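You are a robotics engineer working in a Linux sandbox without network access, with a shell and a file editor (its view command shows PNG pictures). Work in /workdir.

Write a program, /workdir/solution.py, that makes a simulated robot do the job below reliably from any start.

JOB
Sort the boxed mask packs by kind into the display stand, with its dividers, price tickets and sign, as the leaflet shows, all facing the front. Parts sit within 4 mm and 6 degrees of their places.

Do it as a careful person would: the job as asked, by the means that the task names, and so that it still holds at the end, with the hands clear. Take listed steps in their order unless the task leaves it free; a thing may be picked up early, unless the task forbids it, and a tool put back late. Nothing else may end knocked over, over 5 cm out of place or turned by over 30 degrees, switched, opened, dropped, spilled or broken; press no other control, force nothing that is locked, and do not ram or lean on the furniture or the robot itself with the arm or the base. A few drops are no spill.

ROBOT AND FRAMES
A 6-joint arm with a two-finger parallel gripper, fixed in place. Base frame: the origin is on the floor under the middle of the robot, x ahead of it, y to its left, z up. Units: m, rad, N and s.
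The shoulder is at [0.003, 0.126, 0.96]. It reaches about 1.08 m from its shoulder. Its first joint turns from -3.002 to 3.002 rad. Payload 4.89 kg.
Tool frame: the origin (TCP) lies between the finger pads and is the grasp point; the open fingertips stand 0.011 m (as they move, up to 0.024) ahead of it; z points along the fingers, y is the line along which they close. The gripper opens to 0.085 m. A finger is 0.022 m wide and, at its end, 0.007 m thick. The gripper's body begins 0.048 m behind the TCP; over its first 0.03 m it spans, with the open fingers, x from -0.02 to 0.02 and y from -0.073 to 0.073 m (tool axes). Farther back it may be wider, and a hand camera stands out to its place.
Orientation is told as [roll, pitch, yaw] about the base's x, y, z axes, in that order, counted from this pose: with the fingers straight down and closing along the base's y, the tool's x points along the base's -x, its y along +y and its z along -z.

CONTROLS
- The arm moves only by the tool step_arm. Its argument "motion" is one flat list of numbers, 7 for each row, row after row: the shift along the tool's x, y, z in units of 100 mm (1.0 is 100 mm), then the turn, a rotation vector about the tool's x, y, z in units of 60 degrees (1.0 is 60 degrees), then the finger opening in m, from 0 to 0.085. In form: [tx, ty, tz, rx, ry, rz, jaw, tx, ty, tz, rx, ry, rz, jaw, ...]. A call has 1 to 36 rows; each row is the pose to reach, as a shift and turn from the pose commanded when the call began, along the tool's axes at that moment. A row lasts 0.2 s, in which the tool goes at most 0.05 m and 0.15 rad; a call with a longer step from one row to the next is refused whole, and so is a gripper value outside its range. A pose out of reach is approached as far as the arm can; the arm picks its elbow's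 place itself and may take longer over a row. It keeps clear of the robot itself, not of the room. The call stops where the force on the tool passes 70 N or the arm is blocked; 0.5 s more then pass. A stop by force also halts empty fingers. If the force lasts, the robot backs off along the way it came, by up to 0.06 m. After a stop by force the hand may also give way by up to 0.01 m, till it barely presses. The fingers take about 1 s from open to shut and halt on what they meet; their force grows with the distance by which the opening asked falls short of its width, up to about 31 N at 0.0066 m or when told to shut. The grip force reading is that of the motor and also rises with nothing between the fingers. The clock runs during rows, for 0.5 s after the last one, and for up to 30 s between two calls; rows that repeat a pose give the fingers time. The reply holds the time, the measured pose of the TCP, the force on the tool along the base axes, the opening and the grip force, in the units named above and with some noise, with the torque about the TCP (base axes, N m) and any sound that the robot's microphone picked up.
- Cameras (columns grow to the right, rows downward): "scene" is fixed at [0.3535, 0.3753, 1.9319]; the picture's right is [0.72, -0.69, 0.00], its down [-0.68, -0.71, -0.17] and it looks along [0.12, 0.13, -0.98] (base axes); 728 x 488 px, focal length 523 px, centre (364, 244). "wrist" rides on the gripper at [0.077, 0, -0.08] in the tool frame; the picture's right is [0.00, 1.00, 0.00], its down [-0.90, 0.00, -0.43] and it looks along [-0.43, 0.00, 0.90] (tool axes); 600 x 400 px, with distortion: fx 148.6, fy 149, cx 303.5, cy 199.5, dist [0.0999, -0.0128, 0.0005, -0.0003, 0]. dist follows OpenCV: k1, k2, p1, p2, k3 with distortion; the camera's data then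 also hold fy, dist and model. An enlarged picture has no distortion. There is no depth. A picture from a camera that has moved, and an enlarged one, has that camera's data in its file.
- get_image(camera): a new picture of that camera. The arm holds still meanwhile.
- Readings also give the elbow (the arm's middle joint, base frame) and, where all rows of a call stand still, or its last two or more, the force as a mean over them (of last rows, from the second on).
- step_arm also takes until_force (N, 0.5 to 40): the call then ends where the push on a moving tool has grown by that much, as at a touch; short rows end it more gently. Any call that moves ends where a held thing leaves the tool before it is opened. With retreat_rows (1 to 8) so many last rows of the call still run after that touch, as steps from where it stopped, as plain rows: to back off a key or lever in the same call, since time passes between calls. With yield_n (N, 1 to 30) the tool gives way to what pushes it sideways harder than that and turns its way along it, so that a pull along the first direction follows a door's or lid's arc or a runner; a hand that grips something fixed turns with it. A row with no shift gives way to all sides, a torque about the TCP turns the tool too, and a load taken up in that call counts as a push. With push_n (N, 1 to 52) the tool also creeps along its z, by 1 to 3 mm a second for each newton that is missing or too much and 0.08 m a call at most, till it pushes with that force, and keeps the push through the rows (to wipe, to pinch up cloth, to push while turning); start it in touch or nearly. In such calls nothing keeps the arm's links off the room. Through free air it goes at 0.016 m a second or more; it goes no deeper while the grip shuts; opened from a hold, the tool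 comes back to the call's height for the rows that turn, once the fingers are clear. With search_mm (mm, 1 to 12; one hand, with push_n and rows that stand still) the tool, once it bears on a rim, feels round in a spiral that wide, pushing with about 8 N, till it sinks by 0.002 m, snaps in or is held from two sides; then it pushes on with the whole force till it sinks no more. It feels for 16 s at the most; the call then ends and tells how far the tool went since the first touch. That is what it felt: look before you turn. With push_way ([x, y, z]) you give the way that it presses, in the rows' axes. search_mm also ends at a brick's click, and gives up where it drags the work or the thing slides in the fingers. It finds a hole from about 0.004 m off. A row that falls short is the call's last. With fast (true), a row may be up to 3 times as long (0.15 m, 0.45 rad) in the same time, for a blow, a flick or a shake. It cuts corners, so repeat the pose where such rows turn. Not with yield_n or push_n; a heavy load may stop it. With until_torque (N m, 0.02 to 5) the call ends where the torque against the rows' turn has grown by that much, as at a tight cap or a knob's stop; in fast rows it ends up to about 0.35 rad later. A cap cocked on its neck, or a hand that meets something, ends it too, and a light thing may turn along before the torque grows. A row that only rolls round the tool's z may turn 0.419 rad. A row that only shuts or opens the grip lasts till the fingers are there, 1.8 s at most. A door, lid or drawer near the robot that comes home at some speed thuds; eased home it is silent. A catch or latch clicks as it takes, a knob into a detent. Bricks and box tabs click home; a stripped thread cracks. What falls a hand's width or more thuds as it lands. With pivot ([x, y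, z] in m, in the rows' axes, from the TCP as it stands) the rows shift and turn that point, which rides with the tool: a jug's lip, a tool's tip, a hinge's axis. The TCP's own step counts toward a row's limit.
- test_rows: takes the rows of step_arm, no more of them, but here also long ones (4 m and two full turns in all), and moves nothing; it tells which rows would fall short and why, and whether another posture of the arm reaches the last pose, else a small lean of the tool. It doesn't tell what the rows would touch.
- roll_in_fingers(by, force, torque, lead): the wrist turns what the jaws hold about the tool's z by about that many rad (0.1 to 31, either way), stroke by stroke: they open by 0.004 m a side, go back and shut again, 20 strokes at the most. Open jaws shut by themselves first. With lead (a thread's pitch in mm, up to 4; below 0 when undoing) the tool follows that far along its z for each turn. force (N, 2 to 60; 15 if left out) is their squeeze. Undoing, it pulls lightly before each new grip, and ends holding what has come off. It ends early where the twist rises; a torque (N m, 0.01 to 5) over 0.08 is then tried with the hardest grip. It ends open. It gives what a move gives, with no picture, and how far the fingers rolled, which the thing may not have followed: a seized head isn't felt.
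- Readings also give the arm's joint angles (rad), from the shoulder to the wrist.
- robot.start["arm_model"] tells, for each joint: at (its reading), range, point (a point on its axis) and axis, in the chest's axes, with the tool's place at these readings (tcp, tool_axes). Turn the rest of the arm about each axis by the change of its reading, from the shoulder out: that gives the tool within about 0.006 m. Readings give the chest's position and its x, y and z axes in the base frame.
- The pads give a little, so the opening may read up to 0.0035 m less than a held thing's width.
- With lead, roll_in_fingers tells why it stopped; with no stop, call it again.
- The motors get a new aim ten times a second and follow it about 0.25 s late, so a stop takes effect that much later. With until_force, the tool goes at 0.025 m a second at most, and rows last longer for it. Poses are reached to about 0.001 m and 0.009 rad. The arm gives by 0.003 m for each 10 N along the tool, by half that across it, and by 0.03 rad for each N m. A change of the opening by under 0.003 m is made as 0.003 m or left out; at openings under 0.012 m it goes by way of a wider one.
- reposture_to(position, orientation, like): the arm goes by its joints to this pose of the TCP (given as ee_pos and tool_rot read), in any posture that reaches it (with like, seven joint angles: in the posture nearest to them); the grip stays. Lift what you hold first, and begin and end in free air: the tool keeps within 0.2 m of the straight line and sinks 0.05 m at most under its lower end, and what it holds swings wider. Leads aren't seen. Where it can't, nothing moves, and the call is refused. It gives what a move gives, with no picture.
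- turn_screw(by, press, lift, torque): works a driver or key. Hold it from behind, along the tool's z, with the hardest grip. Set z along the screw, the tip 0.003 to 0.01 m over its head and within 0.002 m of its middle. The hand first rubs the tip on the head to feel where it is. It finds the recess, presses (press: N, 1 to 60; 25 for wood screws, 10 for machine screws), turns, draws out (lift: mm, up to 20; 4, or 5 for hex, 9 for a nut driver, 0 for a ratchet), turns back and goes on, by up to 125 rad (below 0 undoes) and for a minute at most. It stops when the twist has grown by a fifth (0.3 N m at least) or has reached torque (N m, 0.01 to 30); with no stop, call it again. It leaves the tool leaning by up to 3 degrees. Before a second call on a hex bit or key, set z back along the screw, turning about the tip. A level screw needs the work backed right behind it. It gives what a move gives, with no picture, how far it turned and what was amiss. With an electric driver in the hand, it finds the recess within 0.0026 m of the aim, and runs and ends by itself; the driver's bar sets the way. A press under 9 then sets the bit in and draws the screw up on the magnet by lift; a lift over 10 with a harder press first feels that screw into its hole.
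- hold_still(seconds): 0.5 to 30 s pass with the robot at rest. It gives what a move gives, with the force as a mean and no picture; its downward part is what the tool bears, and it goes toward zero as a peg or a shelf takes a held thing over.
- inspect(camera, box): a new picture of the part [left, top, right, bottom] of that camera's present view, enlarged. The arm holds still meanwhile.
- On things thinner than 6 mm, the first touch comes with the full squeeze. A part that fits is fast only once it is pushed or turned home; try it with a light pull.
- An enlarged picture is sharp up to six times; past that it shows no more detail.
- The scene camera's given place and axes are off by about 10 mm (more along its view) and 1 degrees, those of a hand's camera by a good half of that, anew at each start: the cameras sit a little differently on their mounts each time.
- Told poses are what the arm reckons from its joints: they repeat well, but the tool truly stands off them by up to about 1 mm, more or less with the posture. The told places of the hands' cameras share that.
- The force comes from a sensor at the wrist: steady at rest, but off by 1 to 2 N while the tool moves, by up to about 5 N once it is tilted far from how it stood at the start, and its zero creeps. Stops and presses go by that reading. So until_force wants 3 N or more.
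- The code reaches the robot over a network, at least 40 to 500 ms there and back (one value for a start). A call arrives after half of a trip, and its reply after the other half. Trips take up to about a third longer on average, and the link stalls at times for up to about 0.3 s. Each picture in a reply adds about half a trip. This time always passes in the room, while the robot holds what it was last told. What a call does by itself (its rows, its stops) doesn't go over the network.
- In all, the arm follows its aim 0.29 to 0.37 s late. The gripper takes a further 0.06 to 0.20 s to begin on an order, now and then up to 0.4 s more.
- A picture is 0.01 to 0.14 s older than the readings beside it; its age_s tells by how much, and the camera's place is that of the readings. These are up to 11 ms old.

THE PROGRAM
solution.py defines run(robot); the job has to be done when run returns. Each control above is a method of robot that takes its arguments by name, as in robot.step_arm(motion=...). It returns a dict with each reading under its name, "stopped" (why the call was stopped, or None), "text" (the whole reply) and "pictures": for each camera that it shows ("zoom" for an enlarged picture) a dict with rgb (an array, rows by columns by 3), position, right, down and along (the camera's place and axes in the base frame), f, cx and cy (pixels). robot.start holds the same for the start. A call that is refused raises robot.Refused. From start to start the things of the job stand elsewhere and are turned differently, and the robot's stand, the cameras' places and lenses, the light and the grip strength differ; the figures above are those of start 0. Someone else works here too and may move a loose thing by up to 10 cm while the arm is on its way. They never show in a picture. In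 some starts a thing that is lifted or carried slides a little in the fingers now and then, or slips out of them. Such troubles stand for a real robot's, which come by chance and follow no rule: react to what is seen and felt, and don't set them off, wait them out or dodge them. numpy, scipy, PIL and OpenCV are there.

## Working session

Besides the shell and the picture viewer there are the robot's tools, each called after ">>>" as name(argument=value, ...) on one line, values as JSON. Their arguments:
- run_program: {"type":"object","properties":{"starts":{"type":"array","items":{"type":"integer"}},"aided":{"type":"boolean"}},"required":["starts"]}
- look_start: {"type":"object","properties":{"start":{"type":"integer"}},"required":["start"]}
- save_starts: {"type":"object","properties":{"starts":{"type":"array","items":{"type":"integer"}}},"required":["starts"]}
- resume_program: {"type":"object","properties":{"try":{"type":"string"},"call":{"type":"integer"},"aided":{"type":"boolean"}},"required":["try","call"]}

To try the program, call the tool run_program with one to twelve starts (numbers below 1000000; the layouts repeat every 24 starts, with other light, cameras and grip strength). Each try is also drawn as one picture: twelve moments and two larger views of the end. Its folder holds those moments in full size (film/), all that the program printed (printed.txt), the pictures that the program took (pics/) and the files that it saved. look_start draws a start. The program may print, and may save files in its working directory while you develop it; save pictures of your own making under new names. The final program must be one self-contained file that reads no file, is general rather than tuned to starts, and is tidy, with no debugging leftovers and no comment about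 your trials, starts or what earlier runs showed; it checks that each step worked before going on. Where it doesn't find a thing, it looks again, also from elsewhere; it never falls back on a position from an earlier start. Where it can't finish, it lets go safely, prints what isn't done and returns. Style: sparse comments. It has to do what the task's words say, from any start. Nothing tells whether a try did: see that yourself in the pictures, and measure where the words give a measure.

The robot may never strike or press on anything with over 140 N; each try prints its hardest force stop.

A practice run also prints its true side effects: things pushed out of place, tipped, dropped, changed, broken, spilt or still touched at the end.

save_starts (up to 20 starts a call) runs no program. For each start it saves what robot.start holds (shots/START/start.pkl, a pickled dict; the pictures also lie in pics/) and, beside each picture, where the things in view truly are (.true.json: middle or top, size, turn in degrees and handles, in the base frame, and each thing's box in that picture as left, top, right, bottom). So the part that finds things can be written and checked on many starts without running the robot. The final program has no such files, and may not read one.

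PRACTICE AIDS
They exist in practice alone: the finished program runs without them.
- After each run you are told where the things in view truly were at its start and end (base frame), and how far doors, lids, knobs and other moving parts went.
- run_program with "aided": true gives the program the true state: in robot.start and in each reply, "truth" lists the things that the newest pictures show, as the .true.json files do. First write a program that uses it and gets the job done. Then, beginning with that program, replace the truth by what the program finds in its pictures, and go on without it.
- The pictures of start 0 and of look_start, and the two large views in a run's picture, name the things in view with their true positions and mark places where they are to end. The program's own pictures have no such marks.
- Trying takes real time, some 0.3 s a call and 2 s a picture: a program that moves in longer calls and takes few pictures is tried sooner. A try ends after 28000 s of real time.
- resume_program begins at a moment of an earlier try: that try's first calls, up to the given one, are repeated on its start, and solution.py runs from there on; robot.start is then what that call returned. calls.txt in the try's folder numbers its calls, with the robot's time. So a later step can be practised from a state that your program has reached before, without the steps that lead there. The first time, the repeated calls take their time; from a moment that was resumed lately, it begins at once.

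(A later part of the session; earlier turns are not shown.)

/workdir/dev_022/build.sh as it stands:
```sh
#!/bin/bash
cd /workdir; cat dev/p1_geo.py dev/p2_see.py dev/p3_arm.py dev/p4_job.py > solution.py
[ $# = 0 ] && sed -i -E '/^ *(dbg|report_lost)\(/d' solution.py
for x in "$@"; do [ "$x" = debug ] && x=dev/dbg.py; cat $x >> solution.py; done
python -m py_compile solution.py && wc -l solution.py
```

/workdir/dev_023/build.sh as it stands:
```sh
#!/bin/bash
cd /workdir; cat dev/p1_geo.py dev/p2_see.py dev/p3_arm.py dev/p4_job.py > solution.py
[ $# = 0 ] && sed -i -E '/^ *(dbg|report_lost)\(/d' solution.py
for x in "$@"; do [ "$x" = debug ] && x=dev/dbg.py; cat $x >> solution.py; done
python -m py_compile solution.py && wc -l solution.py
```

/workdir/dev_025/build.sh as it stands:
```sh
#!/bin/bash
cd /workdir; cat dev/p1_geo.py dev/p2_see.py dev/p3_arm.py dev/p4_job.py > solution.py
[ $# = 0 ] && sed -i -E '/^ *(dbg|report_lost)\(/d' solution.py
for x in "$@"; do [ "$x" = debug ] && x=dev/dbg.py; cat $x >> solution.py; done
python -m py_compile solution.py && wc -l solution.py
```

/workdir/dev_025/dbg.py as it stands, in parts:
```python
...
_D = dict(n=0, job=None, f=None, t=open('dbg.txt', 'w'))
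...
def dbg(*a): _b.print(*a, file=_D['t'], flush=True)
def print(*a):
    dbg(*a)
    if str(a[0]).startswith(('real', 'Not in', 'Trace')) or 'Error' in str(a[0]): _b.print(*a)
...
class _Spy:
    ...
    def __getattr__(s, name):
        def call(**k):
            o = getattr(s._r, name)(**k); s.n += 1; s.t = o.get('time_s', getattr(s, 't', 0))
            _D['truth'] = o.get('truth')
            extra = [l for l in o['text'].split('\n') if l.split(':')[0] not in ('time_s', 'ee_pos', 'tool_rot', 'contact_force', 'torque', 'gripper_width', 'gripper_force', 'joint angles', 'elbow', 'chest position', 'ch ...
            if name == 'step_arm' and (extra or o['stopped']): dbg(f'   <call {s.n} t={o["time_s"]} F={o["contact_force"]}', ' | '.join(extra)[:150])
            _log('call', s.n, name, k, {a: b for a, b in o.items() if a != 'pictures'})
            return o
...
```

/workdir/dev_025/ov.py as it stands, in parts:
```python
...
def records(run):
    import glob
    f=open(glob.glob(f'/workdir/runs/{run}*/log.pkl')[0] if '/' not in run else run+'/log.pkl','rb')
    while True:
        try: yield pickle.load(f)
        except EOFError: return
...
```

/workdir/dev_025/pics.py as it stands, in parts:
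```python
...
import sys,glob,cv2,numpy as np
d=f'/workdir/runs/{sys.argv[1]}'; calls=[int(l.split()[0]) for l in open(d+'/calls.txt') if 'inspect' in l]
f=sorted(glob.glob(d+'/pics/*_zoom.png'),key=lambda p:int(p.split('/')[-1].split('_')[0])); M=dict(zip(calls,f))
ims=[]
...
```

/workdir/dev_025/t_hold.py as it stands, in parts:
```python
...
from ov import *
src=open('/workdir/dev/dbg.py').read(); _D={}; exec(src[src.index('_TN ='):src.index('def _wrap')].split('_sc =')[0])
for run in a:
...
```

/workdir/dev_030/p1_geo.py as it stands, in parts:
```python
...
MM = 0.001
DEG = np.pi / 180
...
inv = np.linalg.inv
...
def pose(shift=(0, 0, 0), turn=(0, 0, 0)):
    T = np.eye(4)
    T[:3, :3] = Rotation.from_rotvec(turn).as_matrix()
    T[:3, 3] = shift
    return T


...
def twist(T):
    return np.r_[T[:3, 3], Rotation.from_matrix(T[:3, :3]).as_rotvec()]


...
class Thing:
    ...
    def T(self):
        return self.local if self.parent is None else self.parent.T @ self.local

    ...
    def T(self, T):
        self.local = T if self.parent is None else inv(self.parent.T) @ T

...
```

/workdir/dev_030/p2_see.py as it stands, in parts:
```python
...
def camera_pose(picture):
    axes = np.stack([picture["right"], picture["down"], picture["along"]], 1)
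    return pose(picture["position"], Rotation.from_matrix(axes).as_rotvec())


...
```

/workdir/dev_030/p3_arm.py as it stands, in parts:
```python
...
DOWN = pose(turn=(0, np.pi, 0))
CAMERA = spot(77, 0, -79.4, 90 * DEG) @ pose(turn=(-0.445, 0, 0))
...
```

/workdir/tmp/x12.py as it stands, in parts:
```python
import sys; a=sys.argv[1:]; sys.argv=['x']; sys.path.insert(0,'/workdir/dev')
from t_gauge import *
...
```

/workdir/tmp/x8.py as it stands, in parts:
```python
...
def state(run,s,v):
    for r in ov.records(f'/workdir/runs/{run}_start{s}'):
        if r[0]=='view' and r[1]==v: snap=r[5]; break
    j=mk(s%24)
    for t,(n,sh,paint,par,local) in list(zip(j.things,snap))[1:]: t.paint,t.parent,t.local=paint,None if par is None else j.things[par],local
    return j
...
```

View /workdir/tmp/a.png

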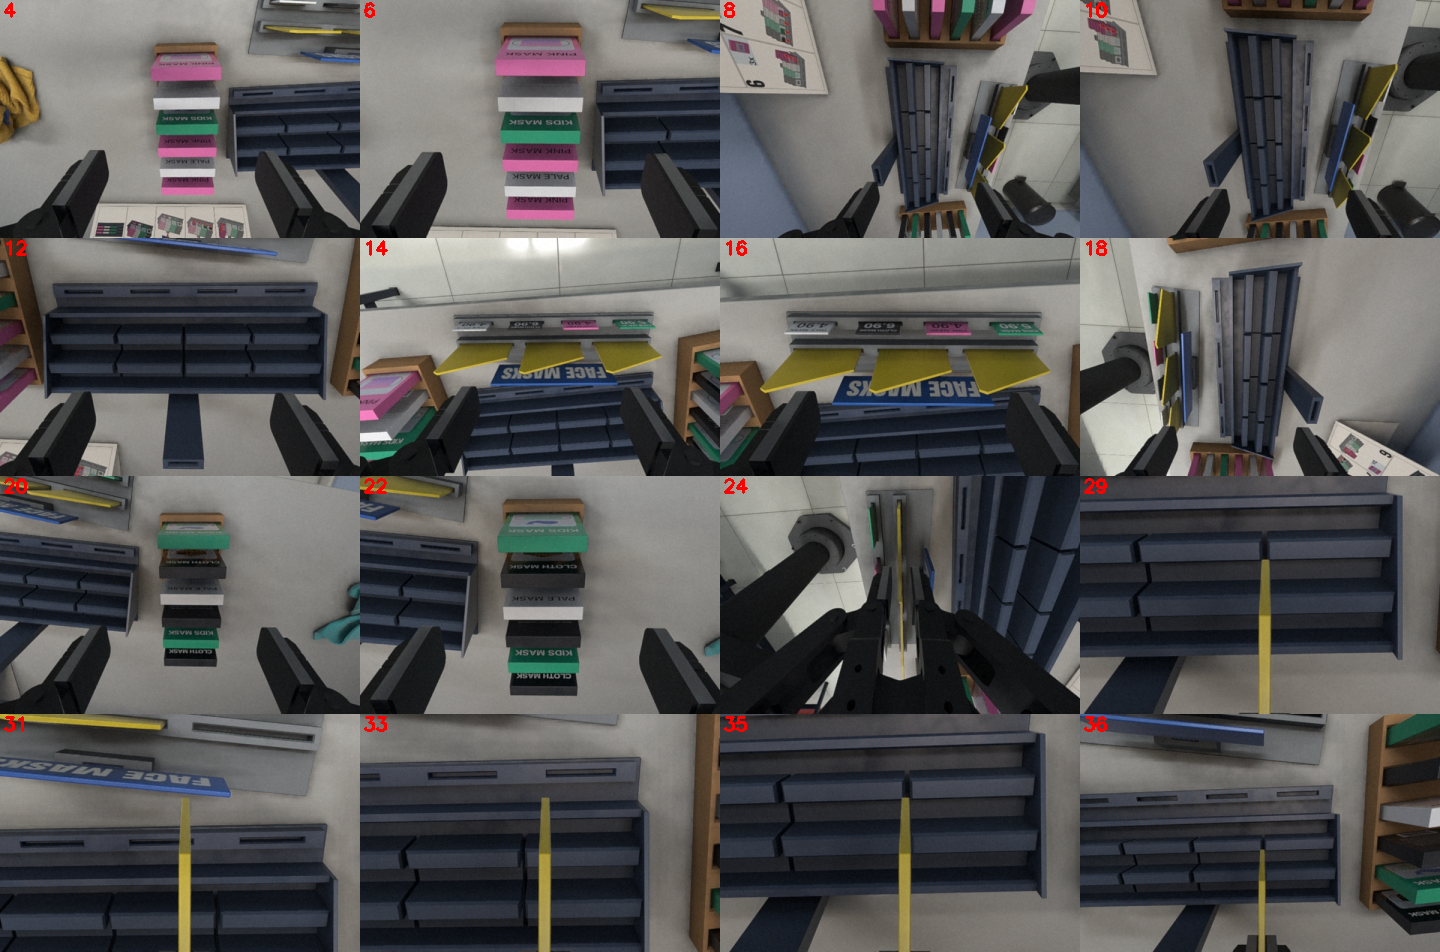

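```bash
cd /workdir && dev/build.sh >/dev/null && cat > dev/replay.py <<'E'
# replay.py RUN_startN last_call : runs the debug build on the saved pictures of a clean run; the arm goes where told
import sys,glob,json,pickle,os,numpy as np,cv2
run,last=sys.argv[1],int(sys.argv[2]); src=sys.argv[3] if len(sys.argv)>3 else '/workdir/dev'
d=f'/workdir/runs/{run}'; os.makedirs(f'/workdir/runs/rp_{run}',exist_ok=True); os.chdir(f'/workdir/runs/rp_{run}')
exec(''.join(open(f'{src}/{p}.py').read() for p in ('p1_geo','p2_see','p3_arm','p4_job'))+open('/workdir/dev/dbg.py').read())
calls=[l.split() for l in open(d+'/calls.txt')]
key=lambda p:int(p.split('/')[-1].split('_')[0])
def load(p):
    o=json.load(open(p[:-3]+'json')); o['rgb']=cv2.imread(p)[:,:,::-1].copy(); return o
Z=sorted(glob.glob(d+'/pics/*_zoom.png'),key=key); S=sorted(glob.glob(d+'/pics/*_scene.png'),key=key)
ZC=[int(c[0]) for c in calls if c[-1]=='inspect']
n=int(run.split('start')[1])
class R:
    class Refused(Exception): pass
    def __init__(s):
        s.start=pickle.load(open(f'/workdir/shots/{n}/start.pkl','rb')); s.i=0; s.z=0; s.s=1; s.w=0.085
        s.T=pose(s.start['ee_pos'],Rotation.from_euler('xyz',s.start['tool_rot']).as_rotvec())@DOWN
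    def rep(s,**k):
        return dict(ee_pos=s.T[:3,3].copy(),tool_rot=Rotation.from_matrix((s.T@inv(DOWN))[:3,:3]).as_euler('xyz'),gripper_width=s.w,stopped=None,text='',time_s=0,contact_force=0,**k)
    def step_arm(s,motion,**k):
        m=np.array(motion[-7:]); s.T=s.T@pose(m[:3]/10,m[3:6]*60*DEG); s.w=m[6]
        j=_D['job']
        if s.w<0.001: s.w=0.003
        elif abs(s.w-0.0135)<1e-4: s.w=0.018
        elif abs(s.w-0.0535)<1e-4: s.w=0.058
        return s.rep()
    def get_image(s,camera):
        s.s+=1; return s.rep(pictures=dict(scene=load(S[s.s-1])))
    def inspect(s,camera,box):
        if ZC[s.z]>last: raise KeyboardInterrupt
        p=load(Z[s.z]); told=camera_pose(p)@inv(CAMERA)
        dbg(f'   (call {ZC[s.z]} told-commanded',np.round(twist(inv(s.T)@told)/np.repeat((MM,DEG),3),1),')')
        s.z+=1; s.T=told.copy(); s.T[:3,3]-=_D['job'].arm.offset
        return s.rep(pictures=dict(zoom=p))
try: globals()['_run'](R())
except KeyboardInterrupt: pass
E
echo ok
```

```text
ok
```

>>> save_starts(starts=[218,222])

```text
shots/218: start.pkl, pics/000_scene.true.json, pics/000_wrist.true.json
shots/222: start.pkl, pics/000_scene.true.json, pics/000_wrist.true.json
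```

```bash
cd /workdir && time python dev/replay.py 030_start218 36; cat runs/rp_030_start218/dbg.txt
```

```text
Traceback (most recent call last):
  File "/workdir/dev/replay.py", line 12, in <module>
    n=int(run.split('start')[1])
          ^^^^^^^^^
AttributeError: 'function' object has no attribute 'split'

real	0m0.554s
user	0m0.605s
sys	0m0.099s
```

```bash
cd /workdir && sed -i "s/n=int(run.split/n=int(sys.argv[1].split/" dev/replay.py && time python dev/replay.py 030_start218 36; cat runs/rp_030_start218/dbg.txt
```

```text
   [v1 sweep_colours stand1 f=670] 0.21 d=41.0 116.8 0.0 0.0 0.0 -14.6
   [v1 sweep_colours rack2 f=670] 0.23 d=-21.9 -61.7 0.0 0.0 0.0 -21.3
   [v1 sweep_colours tray3 f=670] 0.28 d=-24.4 75.8 0.0 0.0 0.0 -8.0
   [v1 sweep_colours tray4 f=670] 0.29 d=57.5 74.6 0.0 0.0 0.0 -18.0
scene [0.21 0.23 0.28 0.29]
   (call 4 told-commanded [ 0.8  1.9  1.4  0.4 -0.1 -0.4] )
   [v2 sweep_colours tray4 f=332] 0.26 d=-12.5 -19.2 0.0 0.0 0.0 1.9
   (call 6 told-commanded [ 0.3  0.3 -0.1 -0.3 -0.1 -0.1] )
   [v3 sweep_colours tray4 f=440] 0.26 d=3.2 -1.1 0.0 0.0 0.0 -0.6
   [v3 align tray4 f=440] 0.95 d=-6.2 -0.0 0.9 0.2 0.9 0.6
   [v3 align tray4 f=440] 0.95 d=-0.0 -0.0 0.0 0.0 0.0 0.0
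   (call 8 told-commanded [-1.2  0.2  2.6 -0.3  0.2  0.2] )
   [v4 sweep_colours stand1 f=216] 0.23 d=-10.4 -25.0 0.0 0.0 0.0 0.0
   (call 10 told-commanded [ 0.3  0.1 -0.5  0.2 -0.2 -0.2] )
   [v5 sweep_colours stand1 f=262] 0.23 d=-4.2 0.2 0.0 0.0 0.0 0.7
   [v5 align stand1 f=262] 0.92 d=1.7 -0.4 0.9 -0.0 -0.1 -0.4
   [v5 align stand1 f=262] 0.92 d=-0.0 -0.0 0.0 0.0 -0.0 -0.0
   (call 12 told-commanded [-0.7  1.9  2.2  0.1  0.4  0.3] )
   [v6 sweep_colours stand1 f=395] 0.21 d=-25.9 24.4 0.0 0.0 0.0 -0.0
   [v6 align stand1 f=395] 0.92 d=0.4 0.5 -0.0 0.4 0.0 -0.0
   [v6 align stand1 f=395] 0.92 d=0.0 0.0 0.0 0.0 0.0 0.0
   (call 14 told-commanded [ 0.2 -0.6  0.6 -0.1 -0.1  0.1] )
   [v7 sweep_colours rack2 f=317] 0.25 d=-3.6 -24.7 0.0 0.0 0.0 0.7
   (call 16 told-commanded [-0.3  2.1  2.2 -0.1 -0.1 -0.2] )
   [v8 sweep_colours rack2 f=419] 0.26 d=-2.0 -2.2 0.0 0.0 0.0 0.0
   [v8 align rack2 f=419] 0.92 d=1.5 1.0 -0.4 0.2 -0.1 -0.0
   [v8 align rack2 f=419] 0.92 d=0.0 0.0 0.0 0.0 0.0 0.0
   (call 18 told-commanded [-1.2 -0.4  0.3  0.2  0.2  0. ] )
   [v9 sweep_colours stand1 f=261] 0.25 d=-1.0 1.1 0.0 0.0 0.0 -0.0
   [v9 align stand1 f=261] 0.93 d=0.4 -1.1 0.5 -0.0 0.1 -0.0
   [v9 align stand1 f=261] 0.93 d=0.0 0.0 0.0 0.0 -0.0 -0.0
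   (call 20 told-commanded [-1.4  2.7  4.2  0.3 -0.3  0. ] )
   [v10 sweep_colours tray3 f=332] 0.28 d=-11.5 -28.6 0.0 0.0 0.0 -0.8
   (call 22 told-commanded [-1.2  2.5  3.4  0.2  0.2 -0.2] )
   [v11 sweep_colours tray3 f=440] 0.26 d=0.9 -1.2 0.0 0.0 0.0 -0.0
   [v11 align tray3 f=440] 0.98 d=0.2 0.6 -0.5 -0.0 -0.0 -0.4
   [v11 align tray3 f=440] 0.98 d=-0.0 -0.0 0.0 0.0 -0.0 0.0
mount [  3.3  -0.1   0.9   3.4 -24.7  16. ] error [0.25 0.33 0.28 0.35 0.33 0.29]
[('kids', 8.2), ('cloth', 12.5), ('pale', 7.3), ('cloth', 0.8), ('kids', 14.7), ('cloth', 20.5), ('pink', 11.2), ('pale', 1.1), ('kids', 14.0), ('pink', 5.9), ('pale', 8.2), ('pink', 7.4)]
['kids', 'pink', 'cloth', 'pale']
=== divider divider stand [-102.    3.    8.] grasp [ 0.  0. -1.] -1.0
   (call 24 told-commanded [2.9 0.2 5.4 0.1 0.1 0.1] )
   [v12 align rack2 f=250] 0.94 d=-0.7 -1.0 0.1 -0.1 0.1 0.0
grip 0.003
   (call 29 told-commanded [-0.   3.2  2.5 -0.2 -0.  -0.1] )
glance [  7.7 -44. ] 1.5 
   (call 31 told-commanded [-0.3  3.3  3.6  0.1 -0.3 -0.1] )
   (call 33 told-commanded [ 0.4  3.4  0.4  0.1 -0.2 -0.1] )
   (call 35 told-commanded [0.6 2.6 1.4 0.1 0.1 0.4] )
gauge [  5.7 -44.9] 0.6 
   (call 36 told-commanded [-1.187e+02  3.280e+01 -1.900e+00  0.000e+00  1.000e-01  4.000e-01] )
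real	0m24.864s
user	0m27.160s
sys	0m0.628s
```

```bash
cd /workdir && python - <<'E'
s=open('dev/replay.py').read()
s=s.replace("twist(inv(s.T)@told)","twist(inv(_D['job'].arm.hand.T)@told)").replace("s.z+=1; s.T=told.copy(); s.T[:3,3]-=_D['job'].arm.offset","s.z+=1; s.T[:3,:3]=told[:3,:3]")
open('dev/replay.py','w').write(s)
E
python dev/replay.py 030_start218 36; grep -v sweep runs/rp_030_start218/dbg.txt; grep -h ^mount runs/02[5-9]*/dbg.txt runs/031*/dbg.txt | head -60
```

```text
scene [0.21 0.23 0.28 0.29]
   (call 4 told-commanded [ 0.8  1.9  1.4  0.4 -0.1 -0.4] )
   (call 6 told-commanded [ 0.3  0.3 -0.1 -0.3 -0.1 -0.1] )
   [v3 align tray4 f=440] 0.95 d=-6.2 -0.0 0.9 0.2 0.9 0.6
   [v3 align tray4 f=440] 0.95 d=-0.0 -0.0 0.0 0.0 0.0 0.0
   (call 8 told-commanded [ 0.7 -0.6  1.3 -0.3  0.2  0.2] )
   (call 10 told-commanded [ 0.6 -0.1 -0.4  0.2 -0.2 -0.2] )
   [v5 align stand1 f=262] 0.92 d=1.7 -0.4 0.9 -0.0 -0.1 -0.4
   [v5 align stand1 f=262] 0.92 d=-0.0 -0.0 0.0 0.0 -0.0 -0.0
   (call 12 told-commanded [-0.9  0.7 -0.5  0.1  0.4  0.3] )
   [v6 align stand1 f=395] 0.92 d=0.4 0.5 -0.0 0.4 0.0 -0.0
   [v6 align stand1 f=395] 0.92 d=0.0 0.0 0.0 0.0 0.0 0.0
   (call 14 told-commanded [ 0.1 -0.3  1.1 -0.1 -0.1  0.1] )
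   (call 16 told-commanded [ 0.2  0.1  0.1 -0.1 -0.1 -0.2] )
   [v8 align rack2 f=419] 0.92 d=1.5 1.0 -0.4 0.2 -0.1 -0.0
   [v8 align rack2 f=419] 0.92 d=0.0 0.0 0.0 0.0 0.0 0.0
   (call 18 told-commanded [-0.6 -0.1 -0.3  0.2  0.2  0. ] )
   [v9 align stand1 f=261] 0.93 d=0.4 -1.1 0.5 -0.0 0.1 -0.0
   [v9 align stand1 f=261] 0.93 d=0.0 0.0 0.0 0.0 -0.0 -0.0
   (call 20 told-commanded [-0.6  0.7  2.   0.3 -0.3  0. ] )
   (call 22 told-commanded [ 0.2 -0.2 -0.8  0.2  0.2 -0.2] )
   [v11 align tray3 f=440] 0.98 d=0.2 0.6 -0.5 -0.0 -0.0 -0.4
   [v11 align tray3 f=440] 0.98 d=-0.0 -0.0 0.0 0.0 -0.0 0.0
mount [  3.3  -0.1   0.9   3.4 -24.7  16. ] error [0.25 0.33 0.28 0.35 0.33 0.29]
[('kids', 8.2), ('cloth', 12.5), ('pale', 7.3), ('cloth', 0.8), ('kids', 14.7), ('cloth', 20.5), ('pink', 11.2), ('pale', 1.1), ('kids', 14.0), ('pink', 5.9), ('pale', 8.2), ('pink', 7.4)]
['kids', 'pink', 'cloth', 'pale']
=== divider divider stand [-102.    3.    8.] grasp [ 0.  0. -1.] -1.0
   (call 24 told-commanded [-0.  -0.5  1.1  0.1  0.1  0.1] )
   [v12 align rack2 f=250] 0.94 d=-0.7 -1.0 0.1 -0.1 0.1 0.0
grip 0.003
   (call 29 told-commanded [ 0.7  0.4 -0.9 -0.2 -0.  -0.1] )
glance [  2.3 -44.5] 0.9 
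   (call 31 told-commanded [ 0.5  0.4  0.2  0.1 -0.3 -0.1] )
   (call 33 told-commanded [ 0.7  0.2 -0.2  0.1 -0.2 -0.1] )
   (call 35 told-commanded [ 1.1 -0.7 -0.2  0.1  0.1  0.4] )
gauge [ -7.8 -44.9] 0.9 
   (call 36 told-commanded [ 0.1  0.1 -0.1 -0.  -0.   0. ] )
   [v17 align stand1 f=370] 0.83 d=-1.9 -2.7 0.2 -0.0 -0.0 -0.0
   mouth -12
seated [ 0. -0. -0.  0. -0.  0.] 
mount [ 4.1  1.2 -2.1 19.  -3.7 -3.8] error [0.23 0.36 0.27 0.41 0.34 0.28]
mount [ 3.9 -1.4 -9.3 -0.3 10.1 -2.5] error [0.19 0.31 0.24 0.35 0.28 0.27]
mount [ 3.  -1.5  2.  -4.   2.6 21.2] error [0.17 0.23 0.21 0.36 0.25 0.2 ]
mount [ 4.7  2.1 -0.7 -4.4  8.  -3. ] error [0.28 0.39 0.28 0.45 0.36 0.3 ]
mount [ 1.7 -0.  -0.1  0.7  2.6  5.8] error [0.33 0.41 0.32 0.48 0.43 0.37]
mount [  5.5  -5.2   9.2   7.6  -2.8 -10.9] error [0.31 0.37 0.31 0.48 0.4  0.39]
mount [-5.5 -6.8  9.9  6.2  5.2 11.1] error [0.18 0.22 0.2  0.34 0.26 0.18]
mount [ -6.2  -3.8 -17.4  -2.8  -1.9  12.1] error [0.24 0.35 0.27 0.39 0.39 0.31]
mount [-0.8 -3.4 -1.1 -1.7  0.7 -2.8] error [0.17 0.24 0.18 0.35 0.26 0.19]
mount [-0.7  0.9  1.2 -3.1 -7.6 11.9] error [0.14 0.22 0.21 0.29 0.24 0.19]
mount [ 3.8 -7.2  0.3 -2.  -4.2  8. ] error [0.14 0.23 0.15 0.36 0.22 0.15]
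mount [-4.7  6.3  0.  -5.1 -0.9 -2.1] error [0.26 0.33 0.27 0.43 0.37 0.36]
mount [-1.4  1.9  9.   4.8  0.4  5.5] error [0.22 0.27 0.21 0.38 0.27 0.24]
mount [  5.8   0.6  -5.2   1.   -3.7 -10.8] error [0.17 0.26 0.22 0.33 0.25 0.2 ]
mount [ 2.3 -7.3  4.2 -2.8  2.9 -3.6] error [0.29 0.37 0.29 0.49 0.36 0.34]
mount [ -4.2   1.7   8.4  10.4   6.2 -21.1] error [0.14 0.2  0.2  0.34 0.2  0.17]
mount [-3.6 -1.1  0.4 -5.  -3.9 -3.6] error [0.3  0.35 0.32 0.42 0.37 0.4 ]
mount [-0.6 -3.3  3.9  0.6 -6.3 -5.8] error [0.18 0.29 0.19 0.37 0.28 0.21]
mount [  1.5  -0.5  -7.2 -11.5 -14.6  11.9] error [0.37 0.42 0.35 0.52 0.45 0.45]
mount [-2.8 10.7 -7.2  1.5  9.5  5.5] error [0.21 0.32 0.24 0.38 0.31 0.29]
mount [ 4.7  2.7  0.2 -0.5 -3.4 14.6] error [0.16 0.23 0.19 0.28 0.23 0.16]
mount [-2.5 -1.4 -7.4  9.5  3.8  3.4] error [0.18 0.22 0.2  0.24 0.25 0.18]
mount [-2.1 -0.9  1.3  0.7 -2.7  0. ] error [0.18 0.25 0.22 0.27 0.23 0.15]
mount [-3.   0.2 -3.3 -5.9 -1.3  5.4] error [0.22 0.32 0.3  0.33 0.33 0.29]
mount [  1.9  -2.7  -0.1   9.1 -11.1  22.4] error [0.2  0.26 0.2  0.22 0.28 0.16]
mount [ 1.6  0.8  3.7  4.1 -5.6  5.7] error [0.22 0.28 0.27 0.35 0.27 0.29]
mount [5.6 1.3 9.4 0.2 7.6 0.2] error [0.18 0.28 0.22 0.33 0.27 0.25]
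mount [ 1.1  0.   6.2  3.9 -4.1 -2.4] error [0.36 0.5  0.38 0.54 0.51 0.39]
mount [ 4.7 -3.6 -3.1 -9.1  3.5  4.5] error [0.17 0.31 0.22 0.29 0.29 0.25]
mount [ -3.8  -0.3   2.2   9.2  -2.4 -17. ] error [0.3  0.32 0.31 0.39 0.32 0.31]
mount [-1.1  6.5  4.1  0.6 -9.6 -0.9] error [0.22 0.32 0.26 0.28 0.31 0.24]
mount [ 2.1  2.2 -5.2  4.6 -3.  -0.9] error [0.13 0.23 0.25 0.26 0.22 0.17]
mount [-2.7  0.7 -3.  -3.   2.9  1.8] error [0.35 0.4  0.38 0.46 0.43 0.36]
mount [-0.1 -6.   2.8  3.5  2.8 -1.9] error [0.21 0.26 0.25 0.33 0.27 0.23]
mount [-6.5  1.8  3.  -0.  -5.3  0.7] error [0.19 0.24 0.19 0.27 0.25 0.17]
mount [-4.8  1.7  5.2 -0.   1.2 -6.2] error [0.25 0.29 0.26 0.26 0.3  0.27]
mount [-5.6 -0.1 -3.8 -4.3  5.9  4.9] error [0.15 0.23 0.18 0.23 0.24 0.19]
mount [ 0.3 -4.3 -7.7 -3.7  2.9 -2.3] error [0.37 0.41 0.36 0.47 0.41 0.39]
mount [  1.5  -0.5   0.8   2.5 -19.4   4. ] error [0.27 0.32 0.31 0.38 0.32 0.3 ]
```

View /workdir/runs/030_start222/film.png

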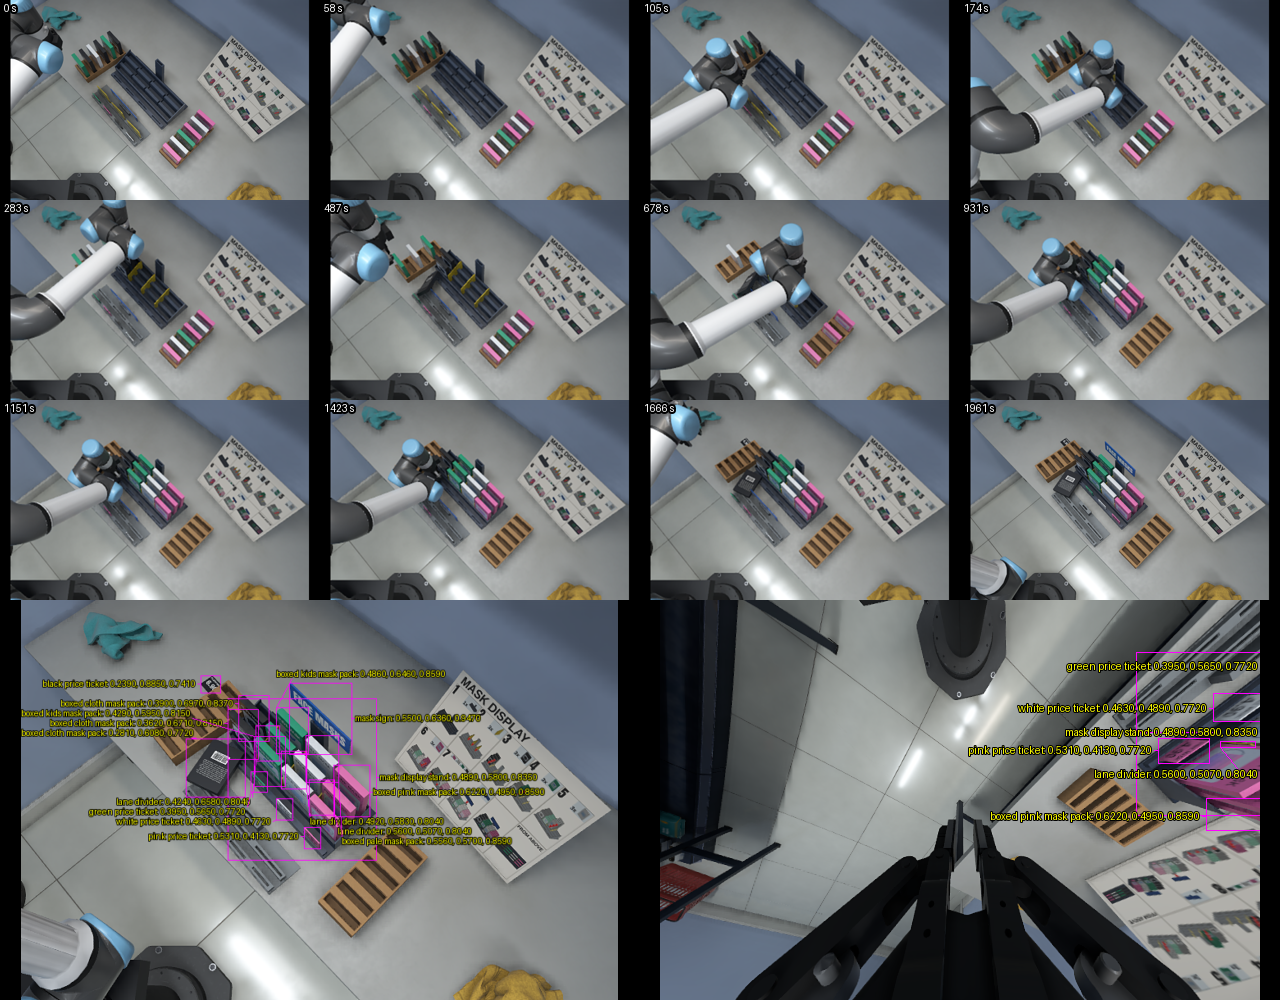

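```bash
cd /workdir && cat dev/p1_geo.py; sed -n '420,$p' dev/p2_see.py; grep inspect runs/030_start222/calls.txt | sed -n 38,75p | tr '\n' ' '
```

```text
"""Fills the mask display stand in the order of its leaflet."""
import functools
import itertools

import cv2
import numpy as np
from scipy.ndimage import gaussian_filter1d, maximum_filter1d, median_filter
from scipy.optimize import least_squares
from scipy.spatial.transform import Rotation

MM = 0.001
DEG = np.pi / 180
TABLE = 0.74
KINDS = ("cloth", "kids", "pale", "pink")
LANE = 102.1
POCKETS = ((-35, 8), (3, 30), (41, 52))

inv = np.linalg.inv
norm = np.linalg.norm


# Geometry

def pose(shift=(0, 0, 0), turn=(0, 0, 0)):
    T = np.eye(4)
    T[:3, :3] = Rotation.from_rotvec(turn).as_matrix()
    T[:3, 3] = shift
    return T


def spot(x=0, y=0, z=0, yaw=0):
    """A pose from millimetres and a turn about z."""
    return pose(np.array([x, y, z]) * MM, (0, 0, yaw))


def twist(T):
    return np.r_[T[:3, 3], Rotation.from_matrix(T[:3, :3]).as_rotvec()]


def apply(T, points):
    return np.asarray(points) @ T[:3, :3].T + T[:3, 3]


def raised(T, height):
    return pose((0, 0, height)) @ T


def turned_about(T, point, turn):
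    return pose(point, turn) @ pose(-np.asarray(point)) @ T


def yaw_of(T):
    return np.arctan2(-T[0, 1], T[1, 1])


def level(T, height=TABLE):
    return pose((T[0, 3], T[1, 3], height), (0, 0, yaw_of(T)))


def rect(x0, x1, y0, y1, z):
    return [(x0, y0, z), (x1, y0, z), (x1, y1, z), (x0, y1, z)]


class Shape:
    """Convex solids and the edges that show on them; given in mm, kept in m."""

    def __init__(self):
        self.solids, self.faces, self.edges, self.holes = [], [], [], []

    def outline(self, ring):
        ring = np.array(ring) * MM
        self.edges += list(zip(ring, np.roll(ring, -1, 0)))
        return self

    def hole(self, *bounds):
        self.holes.append(np.array(rect(*bounds)) * MM)
        return self.outline(rect(*bounds))

    def loft(self, *rings):
        for ring in rings:
            self.outline(ring)
        rings = np.array(rings, float) * MM
        faces = [rings[0], rings[-1]]
        for a, b in zip(rings, rings[1:]):
            faces += [np.array([a[i - 1], a[i], b[i], b[i - 1]]) for i in range(len(a))]
            self.edges += list(zip(a, b))
        planes = []
        for face in faces:
            n = np.cross(face, np.roll(face, -1, 0)).sum(0)
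            n *= np.sign(n @ (face.mean(0) - rings.mean((0, 1)))) / norm(n)
            planes.append([*n, -n @ face.mean(0)])
        self.solids.append(np.array(planes))
        self.faces += faces
        return self

    def box(self, x0, x1, y0, y1, z0, z1):
        return self.loft(rect(x0, x1, y0, y1, z0), rect(x0, x1, y0, y1, z1))

    def along_x(self, x0, x1, profile):
        return self.loft(*[[(x, y, z) for y, z in profile] for x in (x0, x1)])

    def along_y(self, y0, y1, profile):
        return self.loft(*[[(x, y, z) for x, z in profile] for y in (y0, y1)])

    def corners(self):
        return np.unique(np.concatenate(self.faces), axis=0)

    def middle(self):
        return (self.corners.min(0) + self.corners.max(0)) / 2

    def edge_points(self):
        """Points every few mm along the edges, with the edges' directions."""
        points, directions = [], []
        for a, b in self.edges:
            count = max(1, int(norm(b - a) / (4 * MM)))
            points += [a + (b - a) * (i + 0.5) / count for i in range(count)]
            directions += [(b - a) / norm(b - a)] * count
        return np.array(points), np.array(directions)

    def face_points(self):
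        rng, points = np.random.default_rng(0), []
        for face in self.faces:
            for b, c in zip(face[1:], face[2:]):
                area = np.cross(b - face[0], c - face[0]) * (1, 1, 3)
                count = rng.poisson(norm(area) / (12 * MM) ** 2)
                points.append(rng.dirichlet((1, 1, 1), count) @ [face[0], b, c])
        return np.concatenate(points)

    def points(self):
        faces = self.face_points
        for hole in self.holes:
            faces = faces[((faces < hole.min(0) - MM) | (faces > hole.max(0) + MM)).any(1)]
        return np.r_[self.edge_points[0], faces]

    def hides(self, eye, points):
        out = np.zeros(len(points), bool)
        for planes in self.solids:
            a = planes[:, :3] @ eye + planes[:, 3] + 0.3 * MM
            b = points @ planes[:, :3].T + planes[:, 3] + 0.3 * MM
            t = a / np.where(a == b, 1e-12, a - b)
            enter = np.where(a > 0, np.where(b < 0, t, 2.0), 0.0).max(1)
            leave = np.where((a <= 0) & (b > 0), t, 1.0).min(1)
            out |= enter < leave
        return out

    def gap(self, points):
        """Least distance of the points from the solids, below zero inside."""
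        return min((points @ s[:, :3].T + s[:, 3]).max(1).min(initial=1.0) for s in self.solids)


def stand_shape():
    s = Shape().box(-206.5, 206.5, -90.7, 90.7, 0, 8)
    for side in (-1, 1):
        s.along_x(side * 202.8, side * 206.5, [(-54, 8), (60, 8), (60, 100), (-54, 52)])
    s.along_x(-202.8, 202.8, [(-54, 8), (-45.5, 8), (-45.5, 39), (-47.4, 42), (-54, 42)])
    s.along_x(-202.8, 202.8, [(60, 8), (51.5, 8), (51.5, 83), (53.4, 86), (60, 86)])
    for lane in range(4):
        x0 = max((lane - 2) * LANE + 2.1, -202.8)
        x1 = min((lane - 1) * LANE - 2.1, 202.8)
        for y, floor in POCKETS[:2]:
            s.loft(rect(x0, x1, y + 10.5, y + 27.5, floor), rect(x0, x1, y + 10.5, y + 27.5, floor + 45),
                   rect(x0 + 2, x1 - 2, y + 12.4, y + 25.6, floor + 48.2))
            s.box(x0, x1, y + 27.5, y + 48.5, 8, floor + 22)
        x = (lane - 1.5) * LANE
        s.hole(x - 30.2, x + 30.2, -84.1, -77.9, 21)
    s.box(-200.3, 200.3, -89, -73, 8, 21)
    return s.box(-24, 24, 74, 90, 8, 190).hole(-16.3, 16.3, 77.3, 86.7, 190)


def rack_shape():
    s = Shape().box(-180.3, 180.3, -50.2, 50.2, 0, 4.5)
    s.box(-175, 175, -46.8, -29.2, 4.5, 16.8).box(-175, 175, -8.8, 8.8, 4.5, 24.8)
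    for x in (-135, -45, 45, 135):
        s.hole(x - 30.7, x + 30.7, -41.4, -34.6, 16.8)
    for x in (-120, 0, 120):
        s.hole(x - 50.2, x + 50.2, -3.5, 3.5, 24.8)
    return s.box(-40, 40, 29.3, 46.7, 4.5, 33.3)


def tray_shape():
    s = Shape().box(-55, 55, -130, 130, 0, 42)
    for y in np.arange(-2.5, 3) * 43:
        s.hole(-51, 51, y - 12.2, y + 12.2, 42)
    return s


@functools.lru_cache(None)
def finger_shape(opening_mm):
    s, half = Shape(), opening_mm / 2
    tip = fingertip(opening_mm * MM) / MM
    for side in (-1, 1):
        def ring(width, inner, outer, z):
            return rect(-width, width, side * inner, side * outer, z)
        s.loft(ring(11, half, half + 7, tip), ring(11, half, half + 13, tip - 37))
        s.loft(ring(14, half + 1, half + 13, tip - 37), ring(14, half + 1, half + 30, tip - 49))
        s.loft(ring(20, half + 2, half + 30, tip - 49), ring(20, 5, 70, -62))
    return s.box(-20, 20, -73, 73, -78, -62).box(-20, 20, -42, 42, -62, -48)


def fingertip(opening):
    """How far the fingertips stand ahead of the TCP."""
    return np.sqrt(0.0575 ** 2 - (opening / 2 - 0.0055) ** 2) - 0.033


STAND, RACK, TRAY = stand_shape(), rack_shape(), tray_shape()
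PACK = Shape().box(-46.8, 46.8, -8.8, 8.8, 0, 135)
DIVIDER = Shape().along_y(-1.5, 1.5, [(-47.4, 0), (47.4, 0), (47.4, 108.3), (40, 113), (-47.4, 70)])
TICKET = Shape().box(-27.8, 27.8, -1.4, 1.4, 0, 43.8)
UPSIDE_DOWN = turned_about(np.eye(4), TICKET.middle, (0, np.pi, 0))
SIGN = Shape().box(-100, 100, -1.9, 1.9, 25.8, 84.8).box(-13, 13, -1.9, 1.9, 0, 25.8)
PALM = Shape().box(-38, 38, -70, 70, -95, -78).box(-42, 42, -45, 45, -190, -95)
PALM.box(-47, 0, -25, 25, -110, -83).box(38, 102, -22, 22, -118, -68)


class Thing:
    """A shape whose pose is kept relative to whatever carries it. Its front is its -y side."""

    def __init__(self, name, shape, paint, parent=None, local=np.eye(4)):
        self.name, self.shape, self.paint = name, shape, paint
        self.parent, self.local = parent, local
        self.colour, self.tumbled = None, False

    @property
    def T(self):
        return self.local if self.parent is None else self.parent.T @ self.local

    @T.setter
    def T(self, T):
        self.local = T if self.parent is None else inv(self.parent.T) @ T

    @property
    def corners(self):
        return apply(self.T, self.shape.corners)
        self.heights = cv2.erode(heights, np.ones((3, 3)))

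    def cells(self, points):
        return ((points[..., :2] - self.origin) / 0.002 + 0.5).astype(int)

    def rise(self, points):
        """How far each set of points has to be raised to rest on the ground."""
        cells = self.cells(points)
        return (self.heights[cells[..., 1], cells[..., 0]] - points[..., 2]).max(-1)

    def settled(self, part):
        """The pose near a lying part's own in which it rests lowest."""
        if abs(part.T[2, 1]) < 0.5:
            return part.T
        middle, steps = apply(part.T, part.shape.middle), np.arange(-12, 13) * 0.8 * DEG
        poses = [turned_about(part.T, middle, (x, y, 0)) for x in steps for y in steps]
        rises = self.rise(np.array([apply(T, part.shape.points) for T in poses]))
        best = (rises + 0.004 * np.hypot(steps[:, None], steps).ravel()).argmin()
        return raised(poses[best], rises[best]) if abs(rises[best]) < 0.006 else part.T


def standing_poses(views, part, ground, place):
    """Where a part that fell here may have come down on its foot: one pose for each low ledge nearby."""
    poses = []
    for height in np.unique(np.round(ground.heights[225:275, 225:275] / 0.004)) * 0.004:
        part.local = level(place, height)
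        if height < TABLE + 0.06 and align(views, [part], (50, 50, 0, 0, 0, 10), (50, 50, 3, 1, 1, 10)) > 0.6:
            poses.append(part.local)
    return poses


def lying_turns(shape):
    """The ways in which a flat part may lie or lean; steeply it leans on one of its edges."""
    even = len(shape.corners) == 8
    for slope, ways, spins in ((0, 1, 24), (14, 8, 24), (30, 8, 24), (48, 24, 4), (68, 24, 4), (88, 24, 4)):
        for way, spin, side in itertools.product(range(ways), range(spins // (1 + even)), (1,) if even else (1, -1)):
            turn = Rotation.from_euler("zxz", (360 * spin / spins, slope, 360 * way / ways), degrees=True)
            yield pose(turn=turn.as_rotvec()) @ pose(turn=(side * 90 * DEG, 0, 0)) @ pose(-shape.middle)


def lying_poses(views, part, ground, frame, radius):
    """Resting poses round the frame's origin in which the part's colour fills its outline, the likeliest first."""
    shape = part.shape
    step = np.ptp(shape.corners, axis=0)[::2].min() / 9
    steps = np.arange(-radius, radius, step)
    places = apply(frame, [(x, y, 0) for x in steps for y in steps if np.hypot(x, y) < radius])
    points, directions = shape.edge_points
    rim = np.flatnonzero((points[:, 1] > 0) & (np.abs(directions[:, 1]) < 0.5))
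    rim = rim[::len(rim) // 20]
    inward = np.cross(directions[rim], (0, 0.8 * step, 0))
    inward *= np.sign((inward * (shape.middle - points[rim])).sum(1, keepdims=True))
    body = np.r_[shape.corners, shape.points[::len(shape.points) // 50]]
    found = []
    for turn in lying_turns(shape):
        turn = pose(turn=(0, 0, yaw_of(frame))) @ turn
        places[:, 2] += ground.rise(places[:, None] + apply(turn, body))
        face = points[rim] * (1, np.sign(turn[2, 1]), 1)
        probes = places[:, None, None] + apply(turn, [face + inward, face - inward])
        score = 0
        for view in views:
            inside, outside = np.moveaxis(view.sample(view.colours, view.project(probes)), 1, 0)
            mean = inside.mean(1, keepdims=True)
            edge = 1 - likeness(inside, outside, (0.1, 0.06, 0.06))
            plain = likeness(inside, mean, (0.25, 0.15, 0.15))
            score += (edge * plain * likeness(mean, part.colour, (1.2, 0.4, 0.4))).mean(1)
        found.append((score.max(), pose(places[score.argmax()]) @ turn))
    return [T for _, T in sorted(found, key=lambda entry: -entry[0])]
120 296.6 s inspect 125 307.4 s inspect 129 318.4 s inspect 132 327.3 s inspect 134 332.2 s inspect 136 348.1 s inspect 139 357.3 s inspect 141 362.1 s inspect 143 376.6 s inspect 146 386.2 s inspect 148 391.0 s inspect 151 406.2 s inspect 154 415.2 s inspect 156 420.1 s inspect 158 434.6 s inspect 161 443.8 s inspect 163 448.6 s inspect 165 461.8 s inspect 168 471.4 s inspect 170 476.2 s inspect 173 492.6 s inspect 178 505.9 s inspect 179 506.2 s inspect 185 525.6 s inspect 188 531.0 s inspect 193 545.1 s inspect 194 545.5 s inspect 200 564.7 s inspect 203 569.7 s inspect 208 583.1 s inspect 209 583.5 s inspect 215 597.9 s inspect 219 609.9 s inspect 225 630.0 s inspect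 226 630.4 s inspect 232 649.6 s inspect 235 654.6 s inspect 240 667.9 s inspect 
```

```bash
cd /workdir && cat > dev/cdata.py <<'E'
# collects the survey views (and first carried-divider view) of logged runs
import glob,pickle,sys
exec(open('/workdir/dev/ov.py').read().split("if __name__")[0])
out={}
for d in sorted(glob.glob('/workdir/runs/02[5-9]_*')+glob.glob('/workdir/runs/031_*')+glob.glob('/workdir/runs/rp_*')):
    if not os.path.exists(d+'/log.pkl'): continue
    V={};S={};truth=None;extra=[]
    for r in records(d):
        if r[0]=='view':
            V[r[1]]=r
            if len(S)>=6 and r[1]>max(S):
                extra.append(r)
                if len(extra)>=3: break
        elif r[0]=='call':
            t=[x for x in r[4].get('truth') or [] if 'stand' in x['name']]
            if t and truth is None: truth=t[0]
        elif r[0]=='align' and r[3][1]==(10,10,10,1.5,1.5,3): S[r[1]]=(r[2],r[-1])
    if len(S)==6: out[d.split('/')[-1]]=dict(S=[(V[n],*S[n]) for n in sorted(S)],truth=truth,extra=extra)
pickle.dump(out,open('/workdir/tmp/cdata.pkl','wb')); print(len(out),list(out), truth, next(iter(out.values()))['truth'])
E
python dev/cdata.py; python dev/ov.py rp_030_start218 tmp/a.png 3 0.8 3 11 6 13 16 17
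```

```text
40 ['025_start112', '025_start113', '025_start114', '025_start116', '025_start120', '025_start124', '025_start125', '025_start126', '025_start127', '025_start128', '026_start129', '026_start130', '026_start131', '026_start132', '026_start133', '026_start134', '026_start135', '026_start136', '026_start137', '026_start138', '028_start139', '028_start140', '028_start141', '028_start142', '028_start143', '028_start144', '028_start145', '028_start146', '028_start147', '028_start148', '029_start149', '029_start150', '029_start151', '029_start159', '029_start161', '029_start164', '029_start166', '029_start168', '031_start218', 'rp_030_start218'] None {'name': 'mask display stand', 'centre': [0.538, 0.635, 0.835], 'size': [0.413, 0.182, 0.19], 'yaw': -32.0, 'tilt': 0, 'foot_top_z': [0.74, 0.93]}
```

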